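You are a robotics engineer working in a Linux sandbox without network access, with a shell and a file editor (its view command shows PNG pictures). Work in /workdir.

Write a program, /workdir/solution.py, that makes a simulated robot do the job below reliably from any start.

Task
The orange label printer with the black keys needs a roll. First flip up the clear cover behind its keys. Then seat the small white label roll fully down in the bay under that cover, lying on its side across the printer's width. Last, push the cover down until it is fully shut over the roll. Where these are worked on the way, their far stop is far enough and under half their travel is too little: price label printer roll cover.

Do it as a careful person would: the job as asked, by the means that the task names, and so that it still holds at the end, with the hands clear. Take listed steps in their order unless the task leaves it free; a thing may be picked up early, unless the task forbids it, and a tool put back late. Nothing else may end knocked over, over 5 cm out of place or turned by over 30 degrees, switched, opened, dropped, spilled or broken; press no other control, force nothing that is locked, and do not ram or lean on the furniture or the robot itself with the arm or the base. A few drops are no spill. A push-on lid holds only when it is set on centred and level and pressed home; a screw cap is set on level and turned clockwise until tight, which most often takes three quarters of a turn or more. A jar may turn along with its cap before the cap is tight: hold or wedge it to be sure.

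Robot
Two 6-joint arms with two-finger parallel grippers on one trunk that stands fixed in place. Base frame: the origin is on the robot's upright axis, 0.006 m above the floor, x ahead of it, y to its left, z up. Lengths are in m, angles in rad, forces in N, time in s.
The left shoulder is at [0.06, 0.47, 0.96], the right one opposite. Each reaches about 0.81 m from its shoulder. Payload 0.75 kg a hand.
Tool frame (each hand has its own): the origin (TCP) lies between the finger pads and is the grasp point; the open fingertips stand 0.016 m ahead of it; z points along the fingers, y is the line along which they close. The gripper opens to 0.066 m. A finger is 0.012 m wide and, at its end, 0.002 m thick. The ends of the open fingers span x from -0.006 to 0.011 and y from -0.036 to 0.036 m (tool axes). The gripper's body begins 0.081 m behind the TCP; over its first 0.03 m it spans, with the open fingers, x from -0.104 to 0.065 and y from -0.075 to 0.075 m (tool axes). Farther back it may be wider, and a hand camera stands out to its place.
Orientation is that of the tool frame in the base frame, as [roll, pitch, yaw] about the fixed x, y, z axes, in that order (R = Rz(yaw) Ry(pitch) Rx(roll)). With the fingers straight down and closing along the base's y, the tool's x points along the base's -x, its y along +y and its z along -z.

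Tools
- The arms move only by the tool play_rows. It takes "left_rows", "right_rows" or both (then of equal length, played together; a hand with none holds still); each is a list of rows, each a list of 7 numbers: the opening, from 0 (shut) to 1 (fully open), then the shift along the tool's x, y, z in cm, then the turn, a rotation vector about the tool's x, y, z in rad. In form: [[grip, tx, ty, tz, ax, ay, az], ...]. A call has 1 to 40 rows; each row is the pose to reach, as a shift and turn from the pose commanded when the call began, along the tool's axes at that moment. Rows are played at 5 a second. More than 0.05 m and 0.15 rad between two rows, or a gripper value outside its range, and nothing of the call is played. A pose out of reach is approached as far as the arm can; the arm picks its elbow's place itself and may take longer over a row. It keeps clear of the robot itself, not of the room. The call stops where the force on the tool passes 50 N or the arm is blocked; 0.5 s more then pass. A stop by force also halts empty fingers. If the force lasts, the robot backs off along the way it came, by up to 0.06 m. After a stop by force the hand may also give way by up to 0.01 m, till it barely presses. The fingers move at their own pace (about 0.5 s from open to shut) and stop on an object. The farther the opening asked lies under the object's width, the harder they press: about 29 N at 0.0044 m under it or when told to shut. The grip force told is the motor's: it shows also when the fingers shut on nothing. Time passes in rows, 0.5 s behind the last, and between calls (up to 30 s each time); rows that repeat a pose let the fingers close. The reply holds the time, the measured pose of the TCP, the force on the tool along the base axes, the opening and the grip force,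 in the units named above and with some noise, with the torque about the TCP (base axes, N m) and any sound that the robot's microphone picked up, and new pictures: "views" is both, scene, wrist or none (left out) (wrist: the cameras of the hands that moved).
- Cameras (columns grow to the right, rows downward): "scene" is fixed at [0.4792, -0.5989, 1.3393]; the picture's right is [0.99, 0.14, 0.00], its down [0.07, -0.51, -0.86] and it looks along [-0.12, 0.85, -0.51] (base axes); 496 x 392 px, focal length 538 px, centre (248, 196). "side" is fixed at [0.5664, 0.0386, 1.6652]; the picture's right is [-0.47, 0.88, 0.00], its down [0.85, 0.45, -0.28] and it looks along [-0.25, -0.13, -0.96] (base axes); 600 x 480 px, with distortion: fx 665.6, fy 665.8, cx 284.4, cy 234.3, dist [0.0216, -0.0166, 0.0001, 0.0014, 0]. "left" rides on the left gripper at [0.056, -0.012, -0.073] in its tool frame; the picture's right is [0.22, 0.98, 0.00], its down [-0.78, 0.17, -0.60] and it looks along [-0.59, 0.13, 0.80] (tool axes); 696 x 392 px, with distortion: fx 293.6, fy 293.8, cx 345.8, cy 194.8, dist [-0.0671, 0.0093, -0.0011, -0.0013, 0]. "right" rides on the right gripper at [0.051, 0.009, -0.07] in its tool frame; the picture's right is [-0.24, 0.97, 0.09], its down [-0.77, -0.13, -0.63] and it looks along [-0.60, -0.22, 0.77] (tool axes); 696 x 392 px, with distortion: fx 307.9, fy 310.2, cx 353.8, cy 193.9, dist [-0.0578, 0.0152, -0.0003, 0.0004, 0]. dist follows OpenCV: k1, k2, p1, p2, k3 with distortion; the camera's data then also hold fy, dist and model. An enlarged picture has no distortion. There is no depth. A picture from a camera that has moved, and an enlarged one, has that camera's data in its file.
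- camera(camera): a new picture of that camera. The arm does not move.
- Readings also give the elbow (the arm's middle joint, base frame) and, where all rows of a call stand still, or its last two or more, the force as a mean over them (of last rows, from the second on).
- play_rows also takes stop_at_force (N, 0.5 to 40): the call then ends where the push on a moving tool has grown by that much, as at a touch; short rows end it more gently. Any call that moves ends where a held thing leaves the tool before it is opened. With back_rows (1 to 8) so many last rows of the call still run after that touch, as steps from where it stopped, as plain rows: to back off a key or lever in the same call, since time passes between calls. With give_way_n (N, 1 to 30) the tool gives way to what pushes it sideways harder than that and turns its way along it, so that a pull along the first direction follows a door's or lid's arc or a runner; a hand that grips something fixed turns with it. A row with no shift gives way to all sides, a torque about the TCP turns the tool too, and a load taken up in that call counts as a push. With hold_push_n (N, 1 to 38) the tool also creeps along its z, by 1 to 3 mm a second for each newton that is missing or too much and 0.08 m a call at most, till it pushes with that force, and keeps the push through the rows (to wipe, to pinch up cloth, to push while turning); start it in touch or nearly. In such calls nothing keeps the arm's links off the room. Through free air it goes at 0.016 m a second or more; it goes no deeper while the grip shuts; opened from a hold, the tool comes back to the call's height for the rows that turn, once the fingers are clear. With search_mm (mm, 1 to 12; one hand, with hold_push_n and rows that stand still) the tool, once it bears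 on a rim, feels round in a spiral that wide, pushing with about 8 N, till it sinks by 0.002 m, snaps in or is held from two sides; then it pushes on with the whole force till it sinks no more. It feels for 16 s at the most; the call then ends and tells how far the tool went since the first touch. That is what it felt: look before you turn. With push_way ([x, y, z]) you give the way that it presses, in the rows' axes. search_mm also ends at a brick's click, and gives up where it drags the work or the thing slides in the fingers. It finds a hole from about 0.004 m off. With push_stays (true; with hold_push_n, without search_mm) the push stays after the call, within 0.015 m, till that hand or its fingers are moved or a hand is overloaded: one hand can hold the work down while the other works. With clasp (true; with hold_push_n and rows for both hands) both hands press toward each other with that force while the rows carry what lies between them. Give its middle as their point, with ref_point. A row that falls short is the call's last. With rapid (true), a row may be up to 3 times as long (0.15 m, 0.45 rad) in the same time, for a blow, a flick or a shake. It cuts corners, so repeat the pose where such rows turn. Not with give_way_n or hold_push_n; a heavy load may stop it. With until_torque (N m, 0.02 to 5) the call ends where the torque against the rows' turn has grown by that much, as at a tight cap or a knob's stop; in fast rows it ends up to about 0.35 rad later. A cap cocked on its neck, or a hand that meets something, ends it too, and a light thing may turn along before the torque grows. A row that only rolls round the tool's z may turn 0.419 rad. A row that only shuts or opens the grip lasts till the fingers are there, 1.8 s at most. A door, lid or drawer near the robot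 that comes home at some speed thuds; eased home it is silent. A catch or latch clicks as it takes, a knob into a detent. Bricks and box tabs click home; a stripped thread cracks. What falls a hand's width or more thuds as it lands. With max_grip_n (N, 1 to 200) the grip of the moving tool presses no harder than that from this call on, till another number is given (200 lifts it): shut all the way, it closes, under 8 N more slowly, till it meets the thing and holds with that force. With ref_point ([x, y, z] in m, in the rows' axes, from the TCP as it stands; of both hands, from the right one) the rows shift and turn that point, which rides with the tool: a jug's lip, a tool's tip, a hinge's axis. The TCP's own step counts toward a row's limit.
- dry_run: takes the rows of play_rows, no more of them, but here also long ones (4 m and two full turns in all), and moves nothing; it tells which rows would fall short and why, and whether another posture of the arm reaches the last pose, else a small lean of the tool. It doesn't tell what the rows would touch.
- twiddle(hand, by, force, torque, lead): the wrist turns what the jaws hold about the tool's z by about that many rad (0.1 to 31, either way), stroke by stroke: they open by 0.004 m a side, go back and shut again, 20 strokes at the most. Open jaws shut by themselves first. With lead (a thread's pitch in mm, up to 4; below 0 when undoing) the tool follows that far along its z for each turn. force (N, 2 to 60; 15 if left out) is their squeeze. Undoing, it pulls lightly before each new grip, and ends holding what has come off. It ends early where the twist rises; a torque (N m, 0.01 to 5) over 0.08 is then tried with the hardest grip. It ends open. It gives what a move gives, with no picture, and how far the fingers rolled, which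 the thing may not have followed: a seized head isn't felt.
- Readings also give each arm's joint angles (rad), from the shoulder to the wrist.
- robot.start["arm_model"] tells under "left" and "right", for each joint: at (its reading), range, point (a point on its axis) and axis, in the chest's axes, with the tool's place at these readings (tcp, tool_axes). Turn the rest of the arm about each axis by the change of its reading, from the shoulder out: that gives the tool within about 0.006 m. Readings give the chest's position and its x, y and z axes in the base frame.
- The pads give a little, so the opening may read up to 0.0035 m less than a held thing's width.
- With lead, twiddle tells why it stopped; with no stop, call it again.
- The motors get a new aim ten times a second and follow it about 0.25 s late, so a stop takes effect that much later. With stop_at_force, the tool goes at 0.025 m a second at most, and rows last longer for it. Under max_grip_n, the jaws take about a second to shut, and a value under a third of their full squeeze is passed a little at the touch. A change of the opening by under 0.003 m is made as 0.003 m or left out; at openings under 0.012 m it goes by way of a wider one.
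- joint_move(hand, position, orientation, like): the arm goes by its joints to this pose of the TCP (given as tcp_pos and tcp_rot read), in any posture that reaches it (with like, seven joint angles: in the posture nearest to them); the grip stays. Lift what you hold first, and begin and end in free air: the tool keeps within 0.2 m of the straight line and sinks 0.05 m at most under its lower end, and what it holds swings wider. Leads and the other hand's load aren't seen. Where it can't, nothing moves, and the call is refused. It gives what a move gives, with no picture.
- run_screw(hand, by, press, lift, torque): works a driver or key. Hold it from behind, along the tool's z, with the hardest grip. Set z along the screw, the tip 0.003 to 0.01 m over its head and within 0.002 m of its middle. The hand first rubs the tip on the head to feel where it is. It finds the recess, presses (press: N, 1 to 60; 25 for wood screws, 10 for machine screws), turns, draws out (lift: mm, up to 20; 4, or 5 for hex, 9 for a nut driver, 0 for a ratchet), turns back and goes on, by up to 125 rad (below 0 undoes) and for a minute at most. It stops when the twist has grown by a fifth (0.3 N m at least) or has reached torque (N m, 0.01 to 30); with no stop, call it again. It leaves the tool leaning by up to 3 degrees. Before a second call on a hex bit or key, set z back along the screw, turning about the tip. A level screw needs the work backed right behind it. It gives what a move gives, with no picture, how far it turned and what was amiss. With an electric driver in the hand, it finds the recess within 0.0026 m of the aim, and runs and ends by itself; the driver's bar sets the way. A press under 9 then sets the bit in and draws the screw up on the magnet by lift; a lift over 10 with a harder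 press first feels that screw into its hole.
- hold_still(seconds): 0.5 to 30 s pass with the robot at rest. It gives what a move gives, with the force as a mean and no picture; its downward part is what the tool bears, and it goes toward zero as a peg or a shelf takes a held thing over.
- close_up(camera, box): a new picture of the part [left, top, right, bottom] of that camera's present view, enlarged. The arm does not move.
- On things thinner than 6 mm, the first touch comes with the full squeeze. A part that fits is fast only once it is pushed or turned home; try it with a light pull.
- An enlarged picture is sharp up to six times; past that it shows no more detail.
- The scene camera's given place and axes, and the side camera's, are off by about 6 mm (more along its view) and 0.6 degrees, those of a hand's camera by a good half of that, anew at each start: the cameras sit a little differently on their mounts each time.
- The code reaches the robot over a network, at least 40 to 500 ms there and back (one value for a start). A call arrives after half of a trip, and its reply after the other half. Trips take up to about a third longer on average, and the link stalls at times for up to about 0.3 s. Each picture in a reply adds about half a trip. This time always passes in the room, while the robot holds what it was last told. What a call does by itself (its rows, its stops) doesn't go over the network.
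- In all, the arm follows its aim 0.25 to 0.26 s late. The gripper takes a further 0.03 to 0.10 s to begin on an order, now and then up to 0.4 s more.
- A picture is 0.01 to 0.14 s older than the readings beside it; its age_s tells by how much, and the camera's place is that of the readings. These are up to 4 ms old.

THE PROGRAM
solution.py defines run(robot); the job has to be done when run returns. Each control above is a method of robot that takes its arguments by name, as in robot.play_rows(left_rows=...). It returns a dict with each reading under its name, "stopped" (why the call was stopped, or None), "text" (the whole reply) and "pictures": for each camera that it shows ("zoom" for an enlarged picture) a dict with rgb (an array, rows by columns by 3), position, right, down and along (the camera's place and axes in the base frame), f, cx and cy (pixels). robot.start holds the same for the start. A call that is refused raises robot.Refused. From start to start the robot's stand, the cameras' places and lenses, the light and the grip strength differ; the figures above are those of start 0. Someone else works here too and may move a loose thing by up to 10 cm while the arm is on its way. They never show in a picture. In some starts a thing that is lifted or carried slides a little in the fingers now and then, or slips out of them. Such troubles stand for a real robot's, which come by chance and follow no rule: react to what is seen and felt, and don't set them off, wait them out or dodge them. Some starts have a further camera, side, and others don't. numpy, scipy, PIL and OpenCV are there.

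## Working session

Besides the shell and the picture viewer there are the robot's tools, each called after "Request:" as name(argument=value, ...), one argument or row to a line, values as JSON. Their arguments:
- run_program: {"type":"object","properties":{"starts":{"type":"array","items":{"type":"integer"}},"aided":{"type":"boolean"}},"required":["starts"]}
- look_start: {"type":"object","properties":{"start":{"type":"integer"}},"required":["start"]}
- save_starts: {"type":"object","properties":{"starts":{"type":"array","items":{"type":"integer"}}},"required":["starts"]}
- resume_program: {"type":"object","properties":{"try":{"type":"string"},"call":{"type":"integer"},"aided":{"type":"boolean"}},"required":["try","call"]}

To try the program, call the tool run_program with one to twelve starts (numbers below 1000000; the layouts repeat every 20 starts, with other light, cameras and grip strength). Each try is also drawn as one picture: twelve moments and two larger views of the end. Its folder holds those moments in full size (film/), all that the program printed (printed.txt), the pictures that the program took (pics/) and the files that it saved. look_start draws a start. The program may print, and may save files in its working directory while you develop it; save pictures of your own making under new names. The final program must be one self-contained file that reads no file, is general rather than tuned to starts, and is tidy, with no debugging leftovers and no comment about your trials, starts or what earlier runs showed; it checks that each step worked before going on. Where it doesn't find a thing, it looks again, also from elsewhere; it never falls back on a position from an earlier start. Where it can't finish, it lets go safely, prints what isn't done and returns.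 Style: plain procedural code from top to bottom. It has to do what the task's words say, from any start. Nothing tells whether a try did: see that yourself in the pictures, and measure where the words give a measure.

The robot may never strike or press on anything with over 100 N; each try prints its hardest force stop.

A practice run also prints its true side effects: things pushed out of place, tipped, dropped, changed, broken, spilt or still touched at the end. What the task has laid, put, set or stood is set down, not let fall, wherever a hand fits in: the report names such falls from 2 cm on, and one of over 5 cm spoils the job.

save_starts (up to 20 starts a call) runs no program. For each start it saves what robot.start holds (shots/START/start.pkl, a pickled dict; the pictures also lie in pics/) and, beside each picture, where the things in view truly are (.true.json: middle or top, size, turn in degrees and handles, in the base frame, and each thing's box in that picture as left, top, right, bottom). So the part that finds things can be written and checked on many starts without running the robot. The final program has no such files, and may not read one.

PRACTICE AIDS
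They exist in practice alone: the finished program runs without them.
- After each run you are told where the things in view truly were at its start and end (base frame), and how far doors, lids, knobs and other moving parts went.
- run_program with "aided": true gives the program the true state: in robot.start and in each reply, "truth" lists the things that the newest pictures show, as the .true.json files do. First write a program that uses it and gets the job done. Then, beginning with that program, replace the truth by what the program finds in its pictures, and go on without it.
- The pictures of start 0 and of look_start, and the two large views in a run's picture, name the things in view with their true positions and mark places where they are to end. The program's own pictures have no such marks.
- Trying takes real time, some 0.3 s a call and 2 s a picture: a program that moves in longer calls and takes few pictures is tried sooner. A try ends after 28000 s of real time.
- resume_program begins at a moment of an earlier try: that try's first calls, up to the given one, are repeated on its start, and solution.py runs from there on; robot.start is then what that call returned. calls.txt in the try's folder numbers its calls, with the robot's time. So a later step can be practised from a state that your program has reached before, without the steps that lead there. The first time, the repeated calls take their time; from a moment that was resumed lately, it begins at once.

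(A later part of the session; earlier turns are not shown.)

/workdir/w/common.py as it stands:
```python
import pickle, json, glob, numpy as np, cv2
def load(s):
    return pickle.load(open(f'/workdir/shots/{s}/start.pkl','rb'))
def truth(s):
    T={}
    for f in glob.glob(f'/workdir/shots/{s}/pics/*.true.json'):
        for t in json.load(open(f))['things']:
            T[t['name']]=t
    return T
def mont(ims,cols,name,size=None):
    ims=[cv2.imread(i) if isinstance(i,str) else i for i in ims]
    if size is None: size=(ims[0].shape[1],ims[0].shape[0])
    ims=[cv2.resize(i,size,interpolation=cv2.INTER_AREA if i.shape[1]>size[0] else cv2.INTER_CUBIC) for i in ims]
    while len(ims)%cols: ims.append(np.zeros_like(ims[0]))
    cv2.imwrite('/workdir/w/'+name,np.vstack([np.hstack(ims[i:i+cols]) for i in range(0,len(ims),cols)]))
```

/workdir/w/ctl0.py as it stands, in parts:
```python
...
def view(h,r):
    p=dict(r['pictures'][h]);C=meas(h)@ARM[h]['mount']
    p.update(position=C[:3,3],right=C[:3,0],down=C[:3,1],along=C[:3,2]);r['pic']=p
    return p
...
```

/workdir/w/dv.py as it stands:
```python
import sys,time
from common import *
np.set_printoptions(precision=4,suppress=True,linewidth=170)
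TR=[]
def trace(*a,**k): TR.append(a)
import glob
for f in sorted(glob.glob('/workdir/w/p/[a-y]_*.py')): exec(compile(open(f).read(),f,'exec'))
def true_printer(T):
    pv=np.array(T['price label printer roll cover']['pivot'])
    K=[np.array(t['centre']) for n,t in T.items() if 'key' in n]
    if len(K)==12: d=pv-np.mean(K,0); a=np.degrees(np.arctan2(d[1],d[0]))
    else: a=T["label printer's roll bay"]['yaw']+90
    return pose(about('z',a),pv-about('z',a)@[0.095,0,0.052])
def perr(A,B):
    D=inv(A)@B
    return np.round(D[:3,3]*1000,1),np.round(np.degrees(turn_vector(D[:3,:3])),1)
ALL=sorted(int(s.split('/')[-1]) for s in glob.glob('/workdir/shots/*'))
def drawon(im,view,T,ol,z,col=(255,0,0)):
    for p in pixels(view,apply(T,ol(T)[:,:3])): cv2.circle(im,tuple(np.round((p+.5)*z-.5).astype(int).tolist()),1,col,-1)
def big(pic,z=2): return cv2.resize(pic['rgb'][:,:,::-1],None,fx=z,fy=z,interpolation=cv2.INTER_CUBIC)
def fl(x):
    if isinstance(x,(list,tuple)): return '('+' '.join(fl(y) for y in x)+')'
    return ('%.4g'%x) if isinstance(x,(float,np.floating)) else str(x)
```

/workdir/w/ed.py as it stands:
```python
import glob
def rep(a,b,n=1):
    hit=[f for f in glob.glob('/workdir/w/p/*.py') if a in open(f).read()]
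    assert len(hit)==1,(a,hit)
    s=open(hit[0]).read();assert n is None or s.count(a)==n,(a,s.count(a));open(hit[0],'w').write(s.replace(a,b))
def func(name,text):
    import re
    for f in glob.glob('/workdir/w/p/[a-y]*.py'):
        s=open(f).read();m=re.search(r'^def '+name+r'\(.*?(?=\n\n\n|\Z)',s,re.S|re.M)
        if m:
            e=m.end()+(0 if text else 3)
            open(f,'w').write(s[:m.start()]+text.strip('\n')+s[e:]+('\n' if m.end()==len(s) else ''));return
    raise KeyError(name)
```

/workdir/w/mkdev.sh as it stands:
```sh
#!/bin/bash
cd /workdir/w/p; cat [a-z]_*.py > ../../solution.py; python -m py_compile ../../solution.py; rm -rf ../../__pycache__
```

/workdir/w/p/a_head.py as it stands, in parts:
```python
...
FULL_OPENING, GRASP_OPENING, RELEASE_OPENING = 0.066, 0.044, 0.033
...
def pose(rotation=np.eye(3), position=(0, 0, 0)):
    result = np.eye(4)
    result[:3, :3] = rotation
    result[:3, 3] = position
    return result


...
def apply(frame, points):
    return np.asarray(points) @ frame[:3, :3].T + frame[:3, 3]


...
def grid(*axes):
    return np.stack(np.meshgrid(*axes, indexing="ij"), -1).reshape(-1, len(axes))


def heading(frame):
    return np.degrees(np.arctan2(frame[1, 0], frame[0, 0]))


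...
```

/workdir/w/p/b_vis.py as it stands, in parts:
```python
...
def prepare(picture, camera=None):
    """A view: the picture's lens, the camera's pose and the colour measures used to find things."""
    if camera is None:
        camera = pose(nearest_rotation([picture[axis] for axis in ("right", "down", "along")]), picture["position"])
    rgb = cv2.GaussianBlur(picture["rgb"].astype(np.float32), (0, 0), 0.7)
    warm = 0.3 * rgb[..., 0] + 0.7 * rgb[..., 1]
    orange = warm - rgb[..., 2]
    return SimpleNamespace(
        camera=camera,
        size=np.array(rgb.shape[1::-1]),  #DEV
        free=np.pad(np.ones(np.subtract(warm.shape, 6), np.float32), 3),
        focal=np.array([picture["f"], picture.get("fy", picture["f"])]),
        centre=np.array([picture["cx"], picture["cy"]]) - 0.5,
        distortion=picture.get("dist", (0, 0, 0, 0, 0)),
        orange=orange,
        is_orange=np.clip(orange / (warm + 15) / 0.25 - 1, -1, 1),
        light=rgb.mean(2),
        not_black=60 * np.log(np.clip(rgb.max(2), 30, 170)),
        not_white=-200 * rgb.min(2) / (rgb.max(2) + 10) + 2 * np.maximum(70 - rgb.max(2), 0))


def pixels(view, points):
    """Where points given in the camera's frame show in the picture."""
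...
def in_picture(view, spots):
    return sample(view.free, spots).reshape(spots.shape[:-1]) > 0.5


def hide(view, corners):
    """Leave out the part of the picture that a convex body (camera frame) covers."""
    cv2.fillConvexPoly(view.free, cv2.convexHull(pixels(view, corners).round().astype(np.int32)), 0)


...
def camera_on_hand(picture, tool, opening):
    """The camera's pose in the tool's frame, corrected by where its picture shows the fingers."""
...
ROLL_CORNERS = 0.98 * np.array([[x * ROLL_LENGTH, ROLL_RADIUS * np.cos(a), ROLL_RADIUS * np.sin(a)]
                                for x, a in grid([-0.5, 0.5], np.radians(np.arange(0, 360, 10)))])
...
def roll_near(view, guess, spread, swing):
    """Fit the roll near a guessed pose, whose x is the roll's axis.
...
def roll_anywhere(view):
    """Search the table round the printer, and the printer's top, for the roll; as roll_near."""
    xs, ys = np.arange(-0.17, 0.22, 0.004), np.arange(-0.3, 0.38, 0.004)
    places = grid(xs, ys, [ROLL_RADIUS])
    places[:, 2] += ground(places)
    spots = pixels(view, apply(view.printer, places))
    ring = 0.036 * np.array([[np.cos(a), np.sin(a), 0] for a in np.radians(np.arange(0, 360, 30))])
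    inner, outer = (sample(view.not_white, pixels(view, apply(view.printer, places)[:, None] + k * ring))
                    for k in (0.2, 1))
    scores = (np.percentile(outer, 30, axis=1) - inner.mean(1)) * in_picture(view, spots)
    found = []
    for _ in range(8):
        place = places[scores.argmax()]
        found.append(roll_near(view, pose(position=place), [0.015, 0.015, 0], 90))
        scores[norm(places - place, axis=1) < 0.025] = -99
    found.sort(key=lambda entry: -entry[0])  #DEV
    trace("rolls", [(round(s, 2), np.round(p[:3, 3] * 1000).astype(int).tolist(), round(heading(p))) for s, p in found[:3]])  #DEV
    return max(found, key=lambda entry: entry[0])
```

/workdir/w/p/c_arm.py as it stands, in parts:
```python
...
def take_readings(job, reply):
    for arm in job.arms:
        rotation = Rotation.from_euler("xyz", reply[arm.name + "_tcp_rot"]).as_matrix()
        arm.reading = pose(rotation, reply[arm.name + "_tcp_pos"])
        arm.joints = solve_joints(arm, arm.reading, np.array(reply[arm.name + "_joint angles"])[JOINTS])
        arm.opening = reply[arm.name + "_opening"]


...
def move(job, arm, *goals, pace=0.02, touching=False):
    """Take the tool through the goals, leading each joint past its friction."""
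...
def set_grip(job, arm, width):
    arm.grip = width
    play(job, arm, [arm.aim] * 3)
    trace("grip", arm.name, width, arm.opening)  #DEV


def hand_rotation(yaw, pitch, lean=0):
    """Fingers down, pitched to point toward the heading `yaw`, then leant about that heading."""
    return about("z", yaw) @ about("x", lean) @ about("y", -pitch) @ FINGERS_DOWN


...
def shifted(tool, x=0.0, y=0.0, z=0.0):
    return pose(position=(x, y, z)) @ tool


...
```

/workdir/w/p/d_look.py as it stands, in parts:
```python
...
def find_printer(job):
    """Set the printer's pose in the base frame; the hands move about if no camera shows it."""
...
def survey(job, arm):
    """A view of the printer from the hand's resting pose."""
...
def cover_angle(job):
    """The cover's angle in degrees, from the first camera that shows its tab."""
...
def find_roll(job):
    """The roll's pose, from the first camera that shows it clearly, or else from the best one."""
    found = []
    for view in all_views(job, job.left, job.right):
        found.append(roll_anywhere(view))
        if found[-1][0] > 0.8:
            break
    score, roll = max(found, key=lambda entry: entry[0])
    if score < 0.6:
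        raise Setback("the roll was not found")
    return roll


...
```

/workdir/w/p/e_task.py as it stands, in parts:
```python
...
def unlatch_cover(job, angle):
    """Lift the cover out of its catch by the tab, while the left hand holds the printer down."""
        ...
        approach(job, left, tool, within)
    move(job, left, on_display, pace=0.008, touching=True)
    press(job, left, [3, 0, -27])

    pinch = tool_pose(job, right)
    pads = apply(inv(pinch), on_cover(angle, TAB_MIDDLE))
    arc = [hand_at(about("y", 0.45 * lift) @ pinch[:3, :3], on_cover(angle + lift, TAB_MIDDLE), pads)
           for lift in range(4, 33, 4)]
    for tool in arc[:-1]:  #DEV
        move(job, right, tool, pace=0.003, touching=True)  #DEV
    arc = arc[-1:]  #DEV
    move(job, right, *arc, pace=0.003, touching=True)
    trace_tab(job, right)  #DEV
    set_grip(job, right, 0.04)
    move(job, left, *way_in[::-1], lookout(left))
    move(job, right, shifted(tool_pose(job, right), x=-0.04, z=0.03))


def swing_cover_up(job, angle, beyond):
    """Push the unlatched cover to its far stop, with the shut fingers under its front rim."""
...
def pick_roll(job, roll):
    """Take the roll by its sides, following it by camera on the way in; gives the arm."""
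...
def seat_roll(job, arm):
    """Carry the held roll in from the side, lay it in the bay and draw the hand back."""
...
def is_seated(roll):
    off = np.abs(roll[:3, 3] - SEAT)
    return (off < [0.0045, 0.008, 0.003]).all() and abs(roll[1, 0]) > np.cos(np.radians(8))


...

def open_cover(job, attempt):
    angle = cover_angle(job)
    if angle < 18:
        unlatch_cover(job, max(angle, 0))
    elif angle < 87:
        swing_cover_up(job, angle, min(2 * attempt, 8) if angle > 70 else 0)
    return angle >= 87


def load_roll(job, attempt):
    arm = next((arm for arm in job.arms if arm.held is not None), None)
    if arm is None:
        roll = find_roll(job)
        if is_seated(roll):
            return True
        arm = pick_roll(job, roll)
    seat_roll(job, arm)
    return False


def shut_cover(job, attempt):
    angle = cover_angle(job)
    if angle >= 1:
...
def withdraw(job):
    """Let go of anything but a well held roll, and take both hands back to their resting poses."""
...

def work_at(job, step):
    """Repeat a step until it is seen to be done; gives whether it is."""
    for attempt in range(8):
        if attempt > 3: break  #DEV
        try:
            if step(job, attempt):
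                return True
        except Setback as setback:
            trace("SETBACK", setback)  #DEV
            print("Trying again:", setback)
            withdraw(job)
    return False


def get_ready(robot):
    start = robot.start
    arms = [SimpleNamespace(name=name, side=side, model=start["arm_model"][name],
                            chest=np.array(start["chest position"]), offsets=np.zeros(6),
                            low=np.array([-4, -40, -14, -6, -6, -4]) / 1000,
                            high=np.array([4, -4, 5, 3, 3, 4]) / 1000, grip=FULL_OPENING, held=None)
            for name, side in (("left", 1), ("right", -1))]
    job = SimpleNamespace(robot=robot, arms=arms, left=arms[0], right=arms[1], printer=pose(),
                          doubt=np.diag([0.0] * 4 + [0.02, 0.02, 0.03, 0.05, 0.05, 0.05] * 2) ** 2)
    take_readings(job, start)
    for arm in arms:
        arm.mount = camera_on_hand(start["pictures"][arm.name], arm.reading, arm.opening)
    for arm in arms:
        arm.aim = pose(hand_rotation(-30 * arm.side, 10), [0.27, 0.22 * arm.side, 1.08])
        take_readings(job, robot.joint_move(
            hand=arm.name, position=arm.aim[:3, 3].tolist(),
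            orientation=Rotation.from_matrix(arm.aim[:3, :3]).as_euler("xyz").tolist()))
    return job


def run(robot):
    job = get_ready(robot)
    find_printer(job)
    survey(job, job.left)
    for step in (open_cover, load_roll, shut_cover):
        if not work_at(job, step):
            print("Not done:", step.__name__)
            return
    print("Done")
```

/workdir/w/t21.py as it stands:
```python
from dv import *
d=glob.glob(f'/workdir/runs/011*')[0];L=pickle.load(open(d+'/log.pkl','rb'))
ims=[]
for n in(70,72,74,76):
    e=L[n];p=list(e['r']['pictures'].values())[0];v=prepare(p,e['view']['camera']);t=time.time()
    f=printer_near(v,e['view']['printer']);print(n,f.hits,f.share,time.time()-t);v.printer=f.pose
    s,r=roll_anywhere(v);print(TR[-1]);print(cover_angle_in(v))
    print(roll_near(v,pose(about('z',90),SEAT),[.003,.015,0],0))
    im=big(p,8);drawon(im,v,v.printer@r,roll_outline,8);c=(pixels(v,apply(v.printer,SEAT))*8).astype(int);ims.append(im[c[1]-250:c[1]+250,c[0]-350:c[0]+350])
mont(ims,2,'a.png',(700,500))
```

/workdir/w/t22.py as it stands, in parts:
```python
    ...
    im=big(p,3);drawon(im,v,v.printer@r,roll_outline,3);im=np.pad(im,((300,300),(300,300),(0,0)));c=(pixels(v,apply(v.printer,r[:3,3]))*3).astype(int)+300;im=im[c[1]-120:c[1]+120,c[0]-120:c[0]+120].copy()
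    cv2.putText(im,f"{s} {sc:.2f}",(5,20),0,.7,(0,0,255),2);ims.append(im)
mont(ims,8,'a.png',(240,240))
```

```bash
cd /workdir/w && cat > e7.py <<'E'
from ed import *
rep('''    orange = warm - rgb[..., 2]
''','''    orange = warm - rgb[..., 2]
    tinted = rgb * np.float32([1.2, 1, 1.1])    # so that white under a green cast still counts as white
''')
rep('''not_white=-200 * rgb.min(2) / (rgb.max(2) + 10) + 2 * np.maximum(70 - rgb.max(2), 0))''','''not_white=-260 * tinted.min(2) / (tinted.max(2) + 60) + 2 * np.maximum(70 - tinted.max(2), 0))''')
E
python e7.py; python t21.py | grep rolls; cat > t24.py <<'E'
from dv import *
F=pickle.load(open('pf.pkl','rb'));ims=[]
for (s,c),P in F.items():
    p=load(s)['pictures'][c];v=prepare(p);v.printer=P
    hide(v,apply(P,grid([0,.07],[.11,.17],[0,.03])))
    sc,r=roll_anywhere(v)
    if sc>.7:
        print(s,c,round(sc,2),np.round(r[:3,3]*1000),round(heading(r)))
        im=big(p,3);drawon(im,v,v.printer@r,roll_outline,3);im=np.pad(im,((300,300),(300,300),(0,0)));c=(pixels(v,apply(v.printer,r[:3,3]))*3).astype(int)+300;im=im[c[1]-120:c[1]+120,c[0]-120:c[0]+120].copy()
        cv2.putText(im,f"{s} {sc:.2f}",(5,20),0,.7,(0,0,255),2);ims.append(im)
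mont(ims,8,'a.png',(240,240))
E
python t24.py
```

```text
('rolls', [(np.float64(0.98), [55, 2, 63], -90), (np.float64(0.98), [55, 2, 63], -90), (np.float64(0.5), [107, -57, 14], -90)])
('rolls', [(np.float64(0.95), [56, 1, 64], -90), (np.float64(0.95), [56, 1, 64], -90), (np.float64(0.57), [108, 63, 14], -89)])
('rolls', [(np.float64(0.97), [56, 2, 63], -90), (np.float64(0.55), [56, -13, 63], -90), (np.float64(0.5), [104, -55, 13], -89)])
('rolls', [(np.float64(0.97), [56, 1, 64], -90), (np.float64(0.55), [110, 65, 13], -90), (np.float64(0.53), [101, 60, 13], -92)])
4 scene 0.72 [160.  -6.  13.] 36
5 side 0.73 [ 8. 16. 61.] -91
8 scene 0.77 [ 144. -272.   13.] -2
8 side 0.91 [ 146. -267.   14.] -6
10 scene 0.78 [ 196. -267.   13.] 15
14 scene 0.76 [161. 110.  14.] 79
16 scene 0.87 [ 150. -193.   13.] 1
17 scene 0.73 [ 195. -280.   14.] 11
18 scene 0.72 [ 184. -274.   13.] -3
18 side 0.71 [ 140. -126.   13.] -9
41 side 0.84 [ 108. -198.   14.] -20
62 side 0.79 [ 154. -205.   13.] 1
167 side 0.94 [ 155. -258.   14.] -1
188 scene 0.75 [ 141. -272.   13.] -2
188 side 0.72 [129. 281.  13.] -54
2251 side 0.78 [ 8. 14. 61.] -91
3272 side 0.78 [ 8. 17. 62.] -89
```

View /workdir/w/a.png

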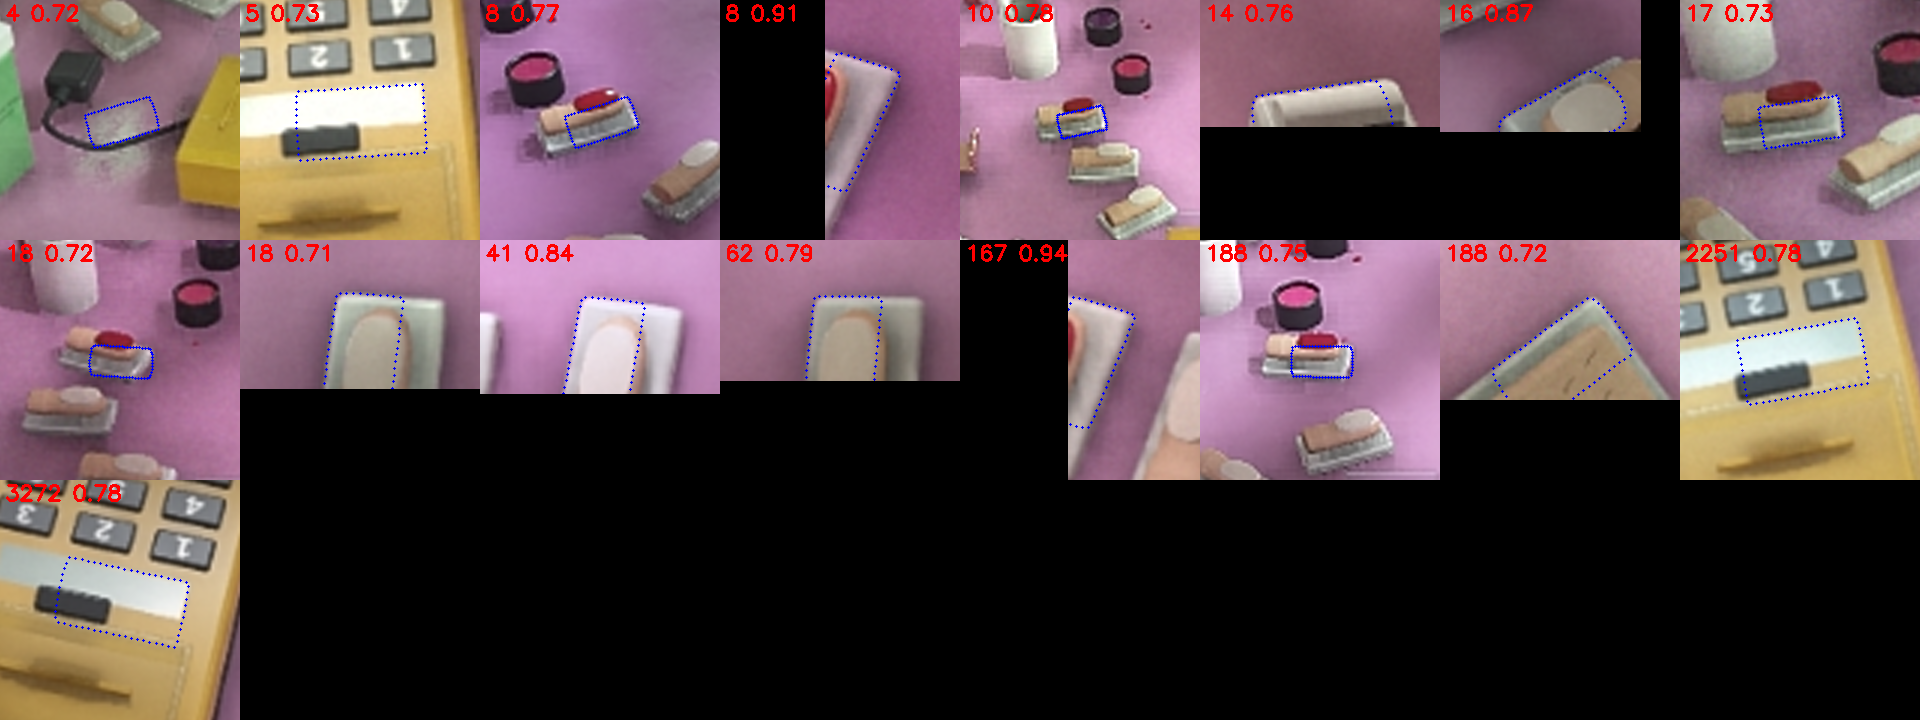

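```bash
cd /workdir/w && cat > e8.py <<'E'
from ed import *
rep('''        found.append(roll_near(view, pose(position=place), [0.015, 0.015, 0], 90))
''','''        score, roll = roll_near(view, pose(position=place), [0.015, 0.015, 0], 90)
        shown = in_picture(view, pixels(view, apply(view.printer @ roll, ROLL_CORNERS)))
        found.append((score * (1 + shown.mean()) / 2, roll))
''')
rep("        if found[-1][0] > 0.8:","        if found[-1][0] > 0.85:")
rep('''    for tool in arc[:-1]:  #DEV
        move(job, right, tool, pace=0.003, touching=True)  #DEV
    arc = arc[-1:]  #DEV
''','')
rep('''    for tool in arc[:-1]:  #DEV
        move(job, right, tool, pace=0.006, touching=True)  #DEV
        job.robot.camera(camera="scene")  #DEV
    arc = arc[-1:]  #DEV
''','')
rep("        if attempt > 3: break  #DEV\n","")
func('open_cover','''
def locate_printer(job, attempt):
    for arm in job.arms:
        aside = pose(hand_rotation(-30 * arm.side, 10), [0.27, (0.22 + 0.02 * attempt) * arm.side, 1.08])
        angles = Rotation.from_matrix(aside[:3, :3]).as_euler("xyz")
        reply = job.robot.joint_move(hand=arm.name, position=aside[:3, 3].tolist(), orientation=angles.tolist())
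        take_readings(job, reply)
        arm.aim = aside
    find_printer(job)
    survey(job, job.left)
    return True


def open_cover(job, attempt):
    angle = cover_angle(job)
    if angle >= 88 - attempt:
        return True
    if angle < 18:
        unlatch_cover(job, max(angle, 0))
    else:
        swing_cover_up(job, angle, min(2 * attempt, 8) if angle > 70 else 0)
    return False
''')
func('load_roll','''
def load_roll(job, attempt):
    arm = next((arm for arm in job.arms if arm.held is not None), None)
    if arm is None:
        roll = find_roll(job)
        if is_seated(roll):
            return True
        if attempt and cover_angle(job) < 80 and not open_cover(job, attempt):
            return False
        arm = pick_roll(job, roll)
    seat_roll(job, arm)
    return False
''')
func('work_at','''
def work_at(job, step):
    """Repeat a step until it is seen to be done; gives whether it is."""
    for attempt in range(8):
        try:
            if job.entangled:
                withdraw(job)
            job.entangled = False
            if step(job, attempt):
                return True
        except (Setback, job.robot.Refused) as setback:
            trace("SETBACK", setback)  #DEV
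            print("Setback:", setback)
            job.entangled = True
    return False
''')
rep('''def work_at(''','''def leave_off(job, attempt):
    for arm in job.arms:
        if arm.held is not None:
            move(job, arm, shifted(arm.picked_at, z=0.1), shifted(arm.picked_at, z=0.002 * (1 + attempt)))
            set_grip(job, arm, RELEASE_OPENING)
            arm.held = None
    withdraw(job)
    return True


def work_at(''')
func('get_ready','''
def get_ready(robot):
    start = robot.start
    arms = [SimpleNamespace(name=name, side=side, model=start["arm_model"][name],
                            chest=np.array(start["chest position"]), offsets=np.zeros(6),
                            low=np.array([-4, -40, -14, -6, -6, -4]) / 1000,
                            high=np.array([4, -4, 5, 3, 3, 4]) / 1000, grip=FULL_OPENING, held=None)
            for name, side in (("left", 1), ("right", -1))]
    job = SimpleNamespace(robot=robot, arms=arms, left=arms[0], right=arms[1], printer=pose(), entangled=False,
                          doubt=np.diag([0.0] * 4 + [0.02, 0.02, 0.03, 0.05, 0.05, 0.05] * 2) ** 2)
    take_readings(job, start)
    for arm in arms:
        arm.aim = arm.reading
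        arm.mount = camera_on_hand(start["pictures"][arm.name], arm.reading, arm.opening)
    return job
''')
func('run','''
def run(robot):
    job = get_ready(robot)
    steps = [(locate_printer, "finding the printer"), (open_cover, "flipping the cover up"),
             (load_roll, "seating the roll"), (shut_cover, "shutting the cover")]
    while steps and work_at(job, steps[0][0]):
        steps.pop(0)
    if steps:
        work_at(job, leave_off)
        print("Not done:", ", ".join(name for _, name in steps))
    else:
        print("Done: the roll lies in its bay and the cover is shut.")
''')
E
python e8.py; ./mkdev.sh
```

```text
(no output)
```

Request:
run_program(
  starts=[7,14,3,17],
  aided=true,
)

```text
start 7: the program ran to its end; ended at 184 s after 97 calls; force stops 0; side effects: none; picture: runs/012_start7/film.png
truly, at the start (base frame, m): price label printer roll cover middle [0.527, -0.067, 0.869], turned to -0.0 degrees (shut 0.0, open 90.0); label roll middle [0.501, 0.072, 0.809], turned -86.0 degrees; label printer's roll bay top [0.531, -0.067, 0.845], turned -86.0 degrees; price label printer print key middle [0.396, -0.11, 0.823], slid to -0.0 (shut 0.0, open 0.002); price label printer nine key middle [0.416, -0.109, 0.827], slid to -0.0 (shut 0.0, open 0.002); price label printer zero key middle [0.393, -0.077, 0.823], slid to -0.0 (shut 0.0, open 0.002); price label printer six key middle [0.436, -0.108, 0.832], slid to -0.0 (shut 0.0, open 0.002); price label printer eight key middle [0.413, -0.075, 0.827], slid to -0.0 (shut 0.0, open 0.002); price label printer three key middle [0.456, -0.106, 0.837], slid to -0.0 (shut 0.0, open 0.002); price label printer five key middle [0.433, -0.074, 0.832], slid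 to -0.0 (shut 0.0, open 0.002); price label printer clear key middle [0.391, -0.043, 0.823], slid to -0.0 (shut 0.0, open 0.002); price label printer two key middle [0.453, -0.072, 0.837], slid to -0.0 (shut 0.0, open 0.002); price label printer seven key middle [0.411, -0.041, 0.827], slid to -0.0 (shut 0.0, open 0.002); price label printer four key middle [0.431, -0.04, 0.832], slid to -0.0 (shut 0.0, open 0.002); price label printer one key middle [0.451, -0.039, 0.837], slid to -0.0 (shut 0.0, open 0.002); price label printer middle [0.476, -0.071, 0.823], turned -86.0 degrees
truly, at the end (base frame, m): price label printer roll cover middle [0.552, -0.06, 0.869], turned to -0.0 degrees (shut 0.0, open 90.0); label roll middle [0.557, -0.056, 0.859], turned 9.0 degrees; label printer's roll bay top [0.556, -0.059, 0.845], turned -81.0 degrees; price label printer six key middle [0.465, -0.109, 0.832], slid to -0.0 (shut 0.0, open 0.002); price label printer three key middle [0.485, -0.106, 0.837], slid to -0.0 (shut 0.0, open 0.002); price label printer nine key middle [0.445, -0.112, 0.827], slid to -0.0 (shut 0.0, open 0.002); price label printer four key middle [0.454, -0.042, 0.832], slid to -0.0 (shut 0.0, open 0.002); price label printer one key middle [0.474, -0.038, 0.837], slid to -0.0 (shut 0.0, open 0.002); price label printer seven key middle [0.434, -0.045, 0.827], slid to -0.0 (shut 0.0, open 0.002); price label printer print key middle [0.426, -0.115, 0.823], slid to -0.0 (shut 0.0, open 0.002); price label printer clear key middle [0.415, -0.048, 0.823], slid to -0.0 (shut 0.0, open 0.002); price label printer five key middle [0.46, -0.075, 0.832], slid to -0.0 (shut 0.0, open 0.002); price label printer two key middle [0.479, -0.072, 0.837],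 slid to -0.0 (shut 0.0, open 0.002); price label printer eight key middle [0.44, -0.078, 0.827], slid to -0.0 (shut 0.0, open 0.002); price label printer zero key middle [0.42, -0.082, 0.823], slid to -0.0 (shut 0.0, open 0.002); price label printer middle [0.502, -0.068, 0.823], turned -81.0 degrees
truly, parts that move: price label printer roll cover turns from 0 (shut) to 90 (open) degrees: -0 at the start, -0 to 84.2 on the way, -0 at the end; price label printer print key slides from 0 (shut) to 2 (open) mm: -0 at the start, -0 to -0 on the way, -0 at the end; price label printer nine key slides from 0 (shut) to 2 (open) mm: -0 at the start, -0 to -0 on the way, -0 at the end; price label printer zero key slides from 0 (shut) to 2 (open) mm: -0 at the start, -0 to -0 on the way, -0 at the end; price label printer six key slides from 0 (shut) to 2 (open) mm: -0 at the start, -0 to -0 on the way, -0 at the end; price label printer eight key slides from 0 (shut) to 2 (open) mm: -0 at the start, -0 to -0 on the way, -0 at the end; price label printer three key slides from 0 (shut) to 2 (open) mm: -0 at the start, -0 to -0 on the way, -0 at the end; price label printer five key slides from 0 (shut) to 2 (open) mm: -0 at the start, -0 to -0 on the way, -0 at the end
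Setback: stopped in row 33 (right hand): the held thing left the tool; the commanded pose is now the measured one
Done: the roll lies in its bay and the cover is shut.

start 14: the program ran to its end; ended at 316 s after 245 calls; force stops 0; side effects: none; picture: runs/012_start14/film.png
truly, at the start (base frame, m): price label printer roll cover middle [0.5, -0.118, 0.866], turned to -0.0 degrees (shut 0.0, open 90.0); label roll middle [0.496, 0.024, 0.806], turned -95.0 degrees; label printer's roll bay top [0.504, -0.119, 0.842], turned -95.0 degrees; price label printer six key middle [0.403, -0.144, 0.829], slid to -0.0 (shut 0.0, open 0.002); price label printer nine key middle [0.383, -0.142, 0.824], slid to -0.0 (shut 0.0, open 0.002); price label printer three key middle [0.423, -0.146, 0.834], slid to -0.0 (shut 0.0, open 0.002); price label printer print key middle [0.363, -0.14, 0.82], slid to -0.0 (shut 0.0, open 0.002); price label printer five key middle [0.406, -0.11, 0.829], slid to -0.0 (shut 0.0, open 0.002); price label printer eight key middle [0.386, -0.108, 0.824], slid to -0.0 (shut 0.0, open 0.002); price label printer two key middle [0.426, -0.112, 0.834], slid to -0.0 (shut 0.0, open 0.002); price label printer clear key middle [0.369, -0.073, 0.82], slid to -0.0 (shut 0.0, open 0.002); price label printer zero key middle [0.366, -0.106, 0.82], slid to -0.0 (shut 0.0, open 0.002); price label printer seven key middle [0.389, -0.074, 0.824], slid to -0.0 (shut 0.0, open 0.002); price label printer four key middle [0.409, -0.076, 0.829], slid to -0.0 (shut 0.0, open 0.002); price label printer one key middle [0.429, -0.078, 0.834], slid to -0.0 (shut 0.0, open 0.002); price label printer middle [0.449, -0.114, 0.82],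 turned -95.0 degrees
truly, at the end (base frame, m): price label printer roll cover middle [0.568, -0.122, 0.89], turned to 87.3 degrees (shut 0.0, open 90.0); label roll middle [0.496, 0.024, 0.806], turned -95.0 degrees; label printer's roll bay top [0.509, -0.118, 0.842], turned -94.0 degrees; price label printer one key middle [0.434, -0.078, 0.834], slid to -0.0 (shut 0.0, open 0.002); price label printer four key middle [0.414, -0.076, 0.829], slid to -0.0 (shut 0.0, open 0.002); price label printer seven key middle [0.394, -0.075, 0.824], slid to -0.0 (shut 0.0, open 0.002); price label printer two key middle [0.431, -0.112, 0.834], slid to -0.0 (shut 0.0, open 0.002); price label printer five key middle [0.411, -0.11, 0.829], slid to -0.0 (shut 0.0, open 0.002); price label printer clear key middle [0.374, -0.073, 0.82], slid to -0.0 (shut 0.0, open 0.002); price label printer eight key middle [0.391, -0.109, 0.824], slid to -0.0 (shut 0.0, open 0.002); price label printer middle [0.454, -0.113, 0.82], turned -94.0 degrees; price label printer three key middle [0.429, -0.146, 0.834], slid to -0.0 (shut 0.0, open 0.002); price label printer zero key middle [0.371, -0.107, 0.82], slid to -0.0 (shut 0.0, open 0.002); price label printer six key middle [0.409, -0.144, 0.829], slid to -0.0 (shut 0.0, open 0.002); price label printer nine key middle [0.389, -0.143, 0.824], slid to -0.0 (shut 0.0, open 0.002); price label printer print key middle [0.369, -0.141, 0.82], slid to -0.0 (shut 0.0, open 0.002)
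truly, parts that move: price label printer roll cover turns from 0 (shut) to 90 (open) degrees: -0 at the start, -0 to 87.3 on the way, 87.3 at the end; price label printer six key slides from 0 (shut) to 2 (open) mm: -0 at the start, -0 to -0 on the way, -0 at the end; price label printer nine key slides from 0 (shut) to 2 (open) mm: -0 at the start, -0 to -0 on the way, -0 at the end; price label printer three key slides from 0 (shut) to 2 (open) mm: -0 at the start, -0 to -0 on the way, -0 at the end; price label printer print key slides from 0 (shut) to 2 (open) mm: -0 at the start, -0 to -0 on the way, -0 at the end; price label printer five key slides from 0 (shut) to 2 (open) mm: -0 at the start, -0 to -0 on the way, -0 at the end; price label printer eight key slides from 0 (shut) to 2 (open) mm: -0 at the start, -0 to -0 on the way, -0 at the end; price label printer two key slides from 0 (shut) to 2 (open) mm: -0 at the start, -0 to -0 on the way, -0 at the end
Setback: the hand's camera does not show the printer
Setback: the hand's camera does not show the printer
Setback: the hand's camera does not show the printer
Setback: the hand's camera does not show the printer
Setback: the roll is no longer where it was
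Setback: the hand does not get to its place
Setback: the hand does not get to its place
Setback: the hand does not get to its place
Setback: the hand does not get to its place
Setback: the hand does not get to its place
Setback: the hand does not get to its place
Setback: the hand does not get to its place
Not done: seating the roll, shutting the cover

start 3: the program ran to its end; ended at 150 s after 79 calls; force stops 0; side effects: none; picture: runs/012_start3/film.png
truly, at the start (base frame, m): price label printer roll cover middle [0.518, -0.008, 0.864], turned to -0.0 degrees (shut 0.0, open 90.0); label roll middle [0.488, 0.131, 0.804], turned -84.0 degrees; label printer's roll bay top [0.522, -0.007, 0.84], turned -85.0 degrees; price label printer print key middle [0.388, -0.054, 0.818], slid to -0.0 (shut 0.0, open 0.002); price label printer nine key middle [0.408, -0.052, 0.822], slid to -0.0 (shut 0.0, open 0.002); price label printer six key middle [0.428, -0.051, 0.827], slid to -0.0 (shut 0.0, open 0.002); price label printer three key middle [0.448, -0.049, 0.832], slid to -0.0 (shut 0.0, open 0.002); price label printer zero key middle [0.385, -0.021, 0.818], slid to -0.0 (shut 0.0, open 0.002); price label printer eight key middle [0.404, -0.019, 0.822], slid to -0.0 (shut 0.0, open 0.002); price label printer five key middle [0.424, -0.017, 0.827], slid to -0.0 (shut 0.0, open 0.002); price label printer two key middle [0.444, -0.015, 0.832], slid to -0.0 (shut 0.0, open 0.002); price label printer clear key middle [0.381, 0.013, 0.818], slid to -0.0 (shut 0.0, open 0.002); price label printer seven key middle [0.401, 0.015, 0.822], slid to -0.0 (shut 0.0, open 0.002); price label printer four key middle [0.421, 0.017, 0.827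], slid to -0.0 (shut 0.0, open 0.002); price label printer one key middle [0.441, 0.019, 0.832], slid to -0.0 (shut 0.0, open 0.002); price label printer middle [0.467, -0.013, 0.818], turned -85.0 degrees
truly, at the end (base frame, m): price label printer roll cover middle [0.519, -0.009, 0.864], turned to -0.0 degrees (shut 0.0, open 90.0); label roll middle [0.524, -0.006, 0.854], turned 6.0 degrees; label printer's roll bay top [0.523, -0.008, 0.84], turned -84.0 degrees; price label printer six key middle [0.429, -0.052, 0.827], slid to -0.0 (shut 0.0, open 0.002); price label printer three key middle [0.449, -0.05, 0.832], slid to -0.0 (shut 0.0, open 0.002); price label printer nine key middle [0.409, -0.054, 0.822], slid to -0.0 (shut 0.0, open 0.002); price label printer four key middle [0.422, 0.016, 0.827], slid to -0.0 (shut 0.0, open 0.002); price label printer one key middle [0.442, 0.018, 0.832], slid to -0.0 (shut 0.0, open 0.002); price label printer seven key middle [0.402, 0.014, 0.822], slid to -0.0 (shut 0.0, open 0.002); price label printer print key middle [0.389, -0.056, 0.818], slid to -0.0 (shut 0.0, open 0.002); price label printer clear key middle [0.382, 0.012, 0.818], slid to -0.0 (shut 0.0, open 0.002); price label printer five key middle [0.426, -0.018, 0.827], slid to -0.0 (shut 0.0, open 0.002); price label printer two key middle [0.446, -0.016, 0.832], slid to -0.0 (shut 0.0, open 0.002); price label printer eight key middle [0.406, -0.02, 0.822], slid to -0.0 (shut 0.0, open 0.002); price label printer zero key middle [0.386, -0.022, 0.818], slid to -0.0 (shut 0.0, open 0.002); price label printer middle [0.469, -0.014, 0.818], turned -84.0 degrees
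truly, parts that move: price label printer roll cover turns from 0 (shut) to 90 (open) degrees: -0 at the start, -0 to 88.5 on the way, -0 at the end; price label printer print key slides from 0 (shut) to 2 (open) mm: -0 at the start, -0 to -0 on the way, -0 at the end; price label printer nine key slides from 0 (shut) to 2 (open) mm: -0 at the start, -0 to -0 on the way, -0 at the end; price label printer six key slides from 0 (shut) to 2 (open) mm: -0 at the start, -0 to -0 on the way, -0 at the end; price label printer three key slides from 0 (shut) to 2 (open) mm: -0 at the start, -0 to -0 on the way, -0 at the end; price label printer zero key slides from 0 (shut) to 2 (open) mm: -0 at the start, -0 to -0 on the way, -0 at the end; price label printer eight key slides from 0 (shut) to 2 (open) mm: -0 at the start, -0 to -0 on the way, -0 at the end; price label printer five key slides from 0 (shut) to 2 (open) mm: -0 at the start, -0 to -0 on the way, -0 at the end
Done: the roll lies in its bay and the cover is shut.

start 17: the program ran to its end; ended at 147 s after 77 calls; force stops 0; side effects: none; picture: runs/012_start17/film.png
truly, at the start (base frame, m): price label printer roll cover middle [0.428, -0.063, 0.878], turned to -0.0 degrees (shut 0.0, open 90.0); label roll middle [0.42, 0.079, 0.817], turned -93.0 degrees; label printer's roll bay top [0.433, -0.063, 0.854], turned -93.0 degrees; price label printer three key middle [0.353, -0.093, 0.845], slid to -0.0 (shut 0.0, open 0.002); price label printer six key middle [0.333, -0.092, 0.841], slid to -0.0 (shut 0.0, open 0.002); price label printer nine key middle [0.313, -0.091, 0.836], slid to -0.0 (shut 0.0, open 0.002); price label printer two key middle [0.355, -0.059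, 0.845], slid to -0.0 (shut 0.0, open 0.002); price label printer five key middle [0.335, -0.058, 0.841], slid to -0.0 (shut 0.0, open 0.002); price label printer print key middle [0.293, -0.09, 0.831], slid to -0.0 (shut 0.0, open 0.002); price label printer eight key middle [0.315, -0.057, 0.836], slid to -0.0 (shut 0.0, open 0.002); price label printer one key middle [0.357, -0.025, 0.845], slid to -0.0 (shut 0.0, open 0.002); price label printer zero key middle [0.295, -0.056, 0.831], slid to -0.0 (shut 0.0, open 0.002); price label printer four key middle [0.337, -0.024, 0.841], slid to -0.0 (shut 0.0, open 0.002); price label printer middle [0.378, -0.06, 0.831], turned -93.0 degrees; price label printer seven key middle [0.317, -0.023, 0.836], slid to -0.0 (shut 0.0, open 0.002); price label printer clear key middle [0.297, -0.022, 0.831], slid to -0.0 (shut 0.0, open 0.002)
truly, at the end (base frame, m): price label printer roll cover middle [0.427, -0.061, 0.878], turned to -0.0 degrees (shut 0.0, open 90.0); label roll middle [0.431, -0.058, 0.867], turned -2.0 degrees; label printer's roll bay top [0.432, -0.061, 0.854], turned -92.0 degrees; price label printer six key middle [0.332, -0.091, 0.841], slid to -0.0 (shut 0.0, open 0.002); price label printer three key middle [0.352, -0.092, 0.845], slid to -0.0 (shut 0.0, open 0.002); price label printer four key middle [0.335, -0.023, 0.841], slid to -0.0 (shut 0.0, open 0.002); price label printer nine key middle [0.312, -0.09, 0.836], slid to -0.0 (shut 0.0, open 0.002); price label printer one key middle [0.355, -0.024, 0.845], slid to -0.0 (shut 0.0, open 0.002); price label printer seven key middle [0.315, -0.022, 0.836], slid to -0.0 (shut 0.0, open 0.002); price label printer print key middle [0.292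, -0.089, 0.831], slid to -0.0 (shut 0.0, open 0.002); price label printer clear key middle [0.295, -0.021, 0.831], slid to -0.0 (shut 0.0, open 0.002); price label printer five key middle [0.334, -0.057, 0.841], slid to -0.0 (shut 0.0, open 0.002); price label printer two key middle [0.354, -0.058, 0.845], slid to -0.0 (shut 0.0, open 0.002); price label printer eight key middle [0.314, -0.056, 0.836], slid to -0.0 (shut 0.0, open 0.002); price label printer zero key middle [0.294, -0.055, 0.831], slid to -0.0 (shut 0.0, open 0.002); price label printer middle [0.377, -0.059, 0.831], turned -92.0 degrees
truly, parts that move: price label printer roll cover turns from 0 (shut) to 90 (open) degrees: -0 at the start, -0 to 89.5 on the way, -0 at the end; price label printer three key slides from 0 (shut) to 2 (open) mm: -0 at the start, -0 to -0 on the way, -0 at the end; price label printer six key slides from 0 (shut) to 2 (open) mm: -0 at the start, -0 to -0 on the way, -0 at the end; price label printer nine key slides from 0 (shut) to 2 (open) mm: -0 at the start, -0 to -0 on the way, -0 at the end; price label printer two key slides from 0 (shut) to 2 (open) mm: -0 at the start, -0 to -0 on the way, -0 at the end; price label printer five key slides from 0 (shut) to 2 (open) mm: -0 at the start, -0 to -0 on the way, -0 at the end; price label printer print key slides from 0 (shut) to 2 (open) mm: -0 at the start, -0 to -0 on the way, -0 at the end; price label printer eight key slides from 0 (shut) to 2 (open) mm: -0 at the start, -0 to -0 on the way, -0 at the end
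Done: the roll lies in its bay and the cover is shut.
```

```bash
cd /workdir && cut -c1-150 runs/012_start7/out.txt | sed -n 1,85p
```

```text
  3       true ((0 (0.571 -0.064 0.847)) (0.501 0.072 0.809))
  3 printer (0.493 -0.07866 0.7818) 4.457
  4 approac/m l (-80 161 200) err (0.5 0.7 0.1) -+-+-- (-2 -6 -10 1 -12 -5) F (-13 15 -4) 0.0659
  5   sight l 352 0.96 e (13.9 -9 -10.4) (-2.2 2 1.9)  5 (-17 19 3 45 -28 17) (483 -76 786) 4.7
  6 approac/m r (-79 -161 201) err (1 -0.7 1.5) -+-+-- (0 -1 -14 0 -3 1) F (-8 -3 0) 0.0659
  7   sight r 312 0.99 e (3.4 -4.6 -9.1) (-0.6 -1.2 2.9)  3 (-10 7 8 -4 -21 -57) (481 -74 789) 4.2
  7 tab 0 0.95 1
  8 approac/m r (-56 2 104) err (-0.4 0.3 -1) ++---+ (4 -4 -12 -13 -5 17) F (-8 -11 2) 0.0461
  9   sight r 208 0.89 e (-2.7 2.5 0.9) (0.7 -0.4 0)  2 (-1 7 0 -11 -18 -38) (482 -72 792) 4
 10 approac/m r (-11 2 87) err (-0.8 0.2 -0.5) -+-+-- (-1 -2 -18 2 3 -6) F (-10 -12 2) 0.0461
 11   sight r 123 0.87 e (0.5 0.4 -0.3) (0.2 -0.2 -0.1)  1 (-1 8 -4 -12 -17 -37) (483 -71 793) 4
 12 settle/m r (19 2 74) err (-0.8 0.5 -1) -+-+-- (-4 -4 -19 12 1 -20) F (-12 -10 1) 0.0461
 13 grip right 0 0.0294
 14 approac/m l (2 151 119) err (0.1 1.3 -1.3) -+++-- (-3 -4 3 13 -8 -12) F (2 -1 7) 0
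 15       true ((0 (0.571 -0.064 0.848)) (0.501 0.072 0.809))
 15   sight l 308 0.83 e (-1.1 -2.8 -0.4) (0.6 0.5 0)  4 (-22 -4 12 45 -14 7) (480 -69 792) 4.3
 16 approac/m l (2 90 79) err (-0.5 0.2 -1.2) ++-+-- (2 -4 -13 18 -4 -13) F (-13 11 5) 0
 17   sight l 231 0.66 e (0.8 0 -0.3) (0.3 0 0)  1 (-23 -6 17 44 -17 8) (480 -67 792) 4.4
 18 approac/m l (3 55 63) err (0.6 0.1 -1.1) ++-+-- (2 -6 -14 7 0 -2) F (-15 12 5) 0
 19   sight l 186 0.56 e (0.5 0.6 -0.3) (0.1 -0.2 0.1)  0 (-24 -6 18 44 -19 7) (480 -67 792) 4.3
 20 unlatch/m l (2 30 53) err (-0.3 0.3 1.1) ++---+ (3 -3 -16 -7 -5 14) F (-15 13 6) 0
 21 unlatch/p l (0 30 52) err (-1.8 -0.5 -0.6) 000000 (-7 72 41 -87 -58 0) F (-1 -5 28) 0
 22    >> stopped in row 33 (right hand): the held thing left the tool; the commanded pose is now the measured one
 22 SETBACK stopped in row 33 (right hand): the held thing left the tool; the commanded pose is now the measured one
 23 withdra/m l (-77 162 197) err (2.7 2 -2.6) +---++ (5 -21 -12 4 6 -1) F (1 0 -9) 0
 24 withdra/m r (-82 -160 199) err (-2 0 -0.6) --+++- (-4 -11 -1 5 9 -9) F (13 8 1) 0
 25 approac/m r (-80 -163 201) err (0.4 -2.7 0.9) 0+--++ (1 24 -16 -6 9 5) F (-12 -6 -5) 0.0658
 26       true ((0 (0.583 -0.058 0.847)) (0.501 0.072 0.809))
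 26   sight r 342 1 e (-14.2 -0.7 -0.9) (0 0.2 -3.1) MOVED 0 (7 11 -5 -12 -15 -34) (493 -67 792) 7.4
 26 tab 0 0.96 1
 27 approac/m r (-54 1 105) err (1.5 0 -0.5) ++---+ (3 17 -10 5 -5 -4) F (-8 -11 2) 0.0458
 28   sight r 188 0.9 e (0.2 -0.2 0.6) (0 -0.3 -0.3)  1 (8 11 -6 -13 -14 -34) (493 -67 792) 7.6
 29 approac/m r (-10 1 87) err (0.5 -0.9 -0.5) -+-+-- (-3 18 -14 16 -1 -13) F (-11 -10 2) 0.0458
 30   sight r 120 0.88 e (0.4 0.1 0.1) (0.1 -0.1 -0.1)  0 (7 11 -8 -13 -14 -34) (493 -66 792) 7.6
 31 settle/m r (19 2 74) err (-0.8 1 -1.1) -+-+0- (-5 17 -13 11 -2 -14) F (-15 -13 2) 0.0458
 32 grip right 0 0.0294
 33 approac/m l (2 151 120) err (0.5 1 -0.3) -+++-- (4 15 9 -7 -11 4) F (2 -2 6) 0
 34       true ((0 (0.584 -0.057 0.848)) (0.501 0.072 0.809))
 34   sight l 309 0.83 e (-0.3 -1.9 0.6) (0.1 0.2 -0.1)  1 (-22 -9 20 45 -18 7) (492 -65 792) 7.7
 35 approac/m l (4 91 81) err (1.6 0.7 1.3) ++-+-- (6 18 -10 5 -6 -4) F (-14 12 4) 0
 36   sight l 231 0.68 e (0.5 0.4 0.2) (-0.1 -0.1 -0.1)  0 (-23 -9 20 45 -17 6) (492 -65 792) 7.8
 37 approac/m l (2 54 64) err (-0.3 -0.5 0.4) ++-+-- (4 18 -10 6 -4 -3) F (-13 12 6) 0
 38   sight l 191 0.58 e (0.3 0.4 -0.4) (0 0 0)  0 (-24 -9 20 45 -17 6) (492 -65 792) 7.8
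 39 unlatch/m l (3 29 54) err (0.5 -0.6 1.4) ++---+ (4 18 -9 -8 -4 14) F (-14 14 6) 0
 40 unlatch/p l (0 28 52) err (-2.9 -1.9 -0.8) 000000 (-7 73 42 -81 -56 0) F (-3 -5 28) 0
 41 unlatch/m r (43 0 103) err (-1.5 -1.3 -6.3) -+-++- (-2 10 -16 4 3 -22) F (-19 -16 -5) 0.0293
 42       true ((24.2 (0.59 -0.056 0.847)) (0.501 0.072 0.809))
 43 grip right 0.04 0.0403
 44 unlatch/m l (-80 161 199) err (0.2 1 -0.7) +---++ (3 -17 -17 7 10 -4) F (1 1 -10) 0
 45 unlatch/m r (1 0 126) err (-0.1 -0.3 -6.9) +-+--+ (5 -27 8 -2 -8 1) F (18 16 0) 0.0403
 46 approac/m r (-82 -160 202) err (-2 -0.6 1.8) --+++- (0 -14 2 0 4 -4) F (11 7 0) 0.0659
 47       true ((23.5 (0.59 -0.056 0.847)) (0.501 0.072 0.809))
 47   sight r 351 1 e (-7.4 -0.4 -0.3) (0.1 0.2 -0.1)  13 (13 7 -7 -10 -5 -37) (494 -64 793) 8.1
 47 tab 23.6 0.92 1
 48 approac/m r (-39 -9 101) err (1.1 1.2 0.8) ++---+ (3 14 -4 1 -11 1) F (-10 -12 1) 0.0659
 49   sight r 192 0.98 e (-2.9 0.8 0.1) (0.2 -0.2 -0.1)  4 (17 7 -6 -10 -6 -34) (495 -63 793) 8.1
 50 grip right 0 0
 51 swing_c/m r (4 -10 69) err (-0.2 -0.3 0.6) -+---+ (-2 16 -8 4 -11 -7) F (-11 -11 2) 0
 52 swing_c/m r (96 -7 103) err (0 1.4 -1.1) -+---+ (-1 13 -4 -16 -7 15) F (-15 -12 1) 0
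 53       true ((83.9 (0.596 -0.053 0.847)) (0.501 0.072 0.809))
 54 swing_c/m r (15 -9 140) err (-0.5 0 -4.4) +-+-++ (1 -24 2 12 2 -8) F (15 14 -4) 0
 55 approac/m r (-80 -160 203) err (-0.4 -0.4 2.9) --+++- (-1 -13 0 3 5 -6) F (14 7 1) 0.0656
 56       true ((84.2 (0.596 -0.053 0.847)) (0.501 0.072 0.809))
 56   sight r 341 1 e (-5 -1.5 0.1) (0.1 -0.1 -1.9) MOVED 0 (16 7 -6 -10 -7 -35) (500 -62 793) 10.1
 56 tab 85 0.96 1
 57 approac/m l (-81 161 202) err (-0.6 0.8 1.6) ++--++ (5 24 -19 0 9 0) F (-10 15 -7) 0.0659
 58   sight l 349 0.96 e (-9.3 2.3 -1) (-0.1 0.3 -0.1)  8 (-26 -17 30 52 -17 0) (504 -64 793) 9.7
 58 rolls ((1 (21 139 14) -4) (1 (21 139 14) -5) (0.43 (99 -134 14) -31))
 58 plan 4.199 left -4.446 (42 0)
 59 pick_ro/m l (-12 140 154) err (0.9 -1.1 -0.6) ++---+ (6 19 -15 0 0 2) F (-14 18 -3) 0.0659
 60 pick_ro/m l (-14 143 70) err (-0.9 1.3 -2.7) -++--+ (0 17 5 5 -4 -4) F (1 -3 6) 0.0659
 61   roll 1 (-1.6 -0.2 2.7) (19.7 138.7 16.3) (0.1 2.2 -4.9)
 62 pick_ro/m l (4 139 32) err (-0.2 -1.1 -0.3) +++--+ (4 12 18 -6 -13 10) F (3 -4 6) 0.044
 63   roll 0.83 (1.2 -0.1 -1.5) (21 138.6 14.9) (0 1.3 -5)
 64 grip left 0.044 0.044
 65 pick_ro/m l (12 136 30) err (1.9 -3.8 4.4) -+---+ (1 13 1 -10 -11 8) F (-10 14 4) 0.044
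 66 settle/m l (26 137 11) err (1 -1.2 2) -+---- (2 18 -12 4 0 -7) F (-12 16 5) 0.044
 67 settle/m l (26 140 9) err (1.4 1.2 0.2) ++-++- (7 15 -7 4 3 -1) F (-11 18 4) 0.044
 68   roll 0.26 (0.8 0 0.3) (21.8 138.7 15.2) (0 1 -4.9)
 69 grip left 0 0.0254
 70 pick_ro/m l (25 141 37) err (-1.2 1.3 -7.4) 0--++- (6 -28 -12 5 8 -5) F (0 2 -10) 0.0254
 71       true ((84.2 (0.596 -0.053 0.847)) (0.499 0.074 0.837))
 71   roll 0.28 (0.5 0.1 0.4) (20.3 141.1 42.9) (0.7 1.7 -4.6)
 71   held (1.8 0 9.3) (-0.727 0 0.686) 0.0254
 71 lean 30 4.023
```

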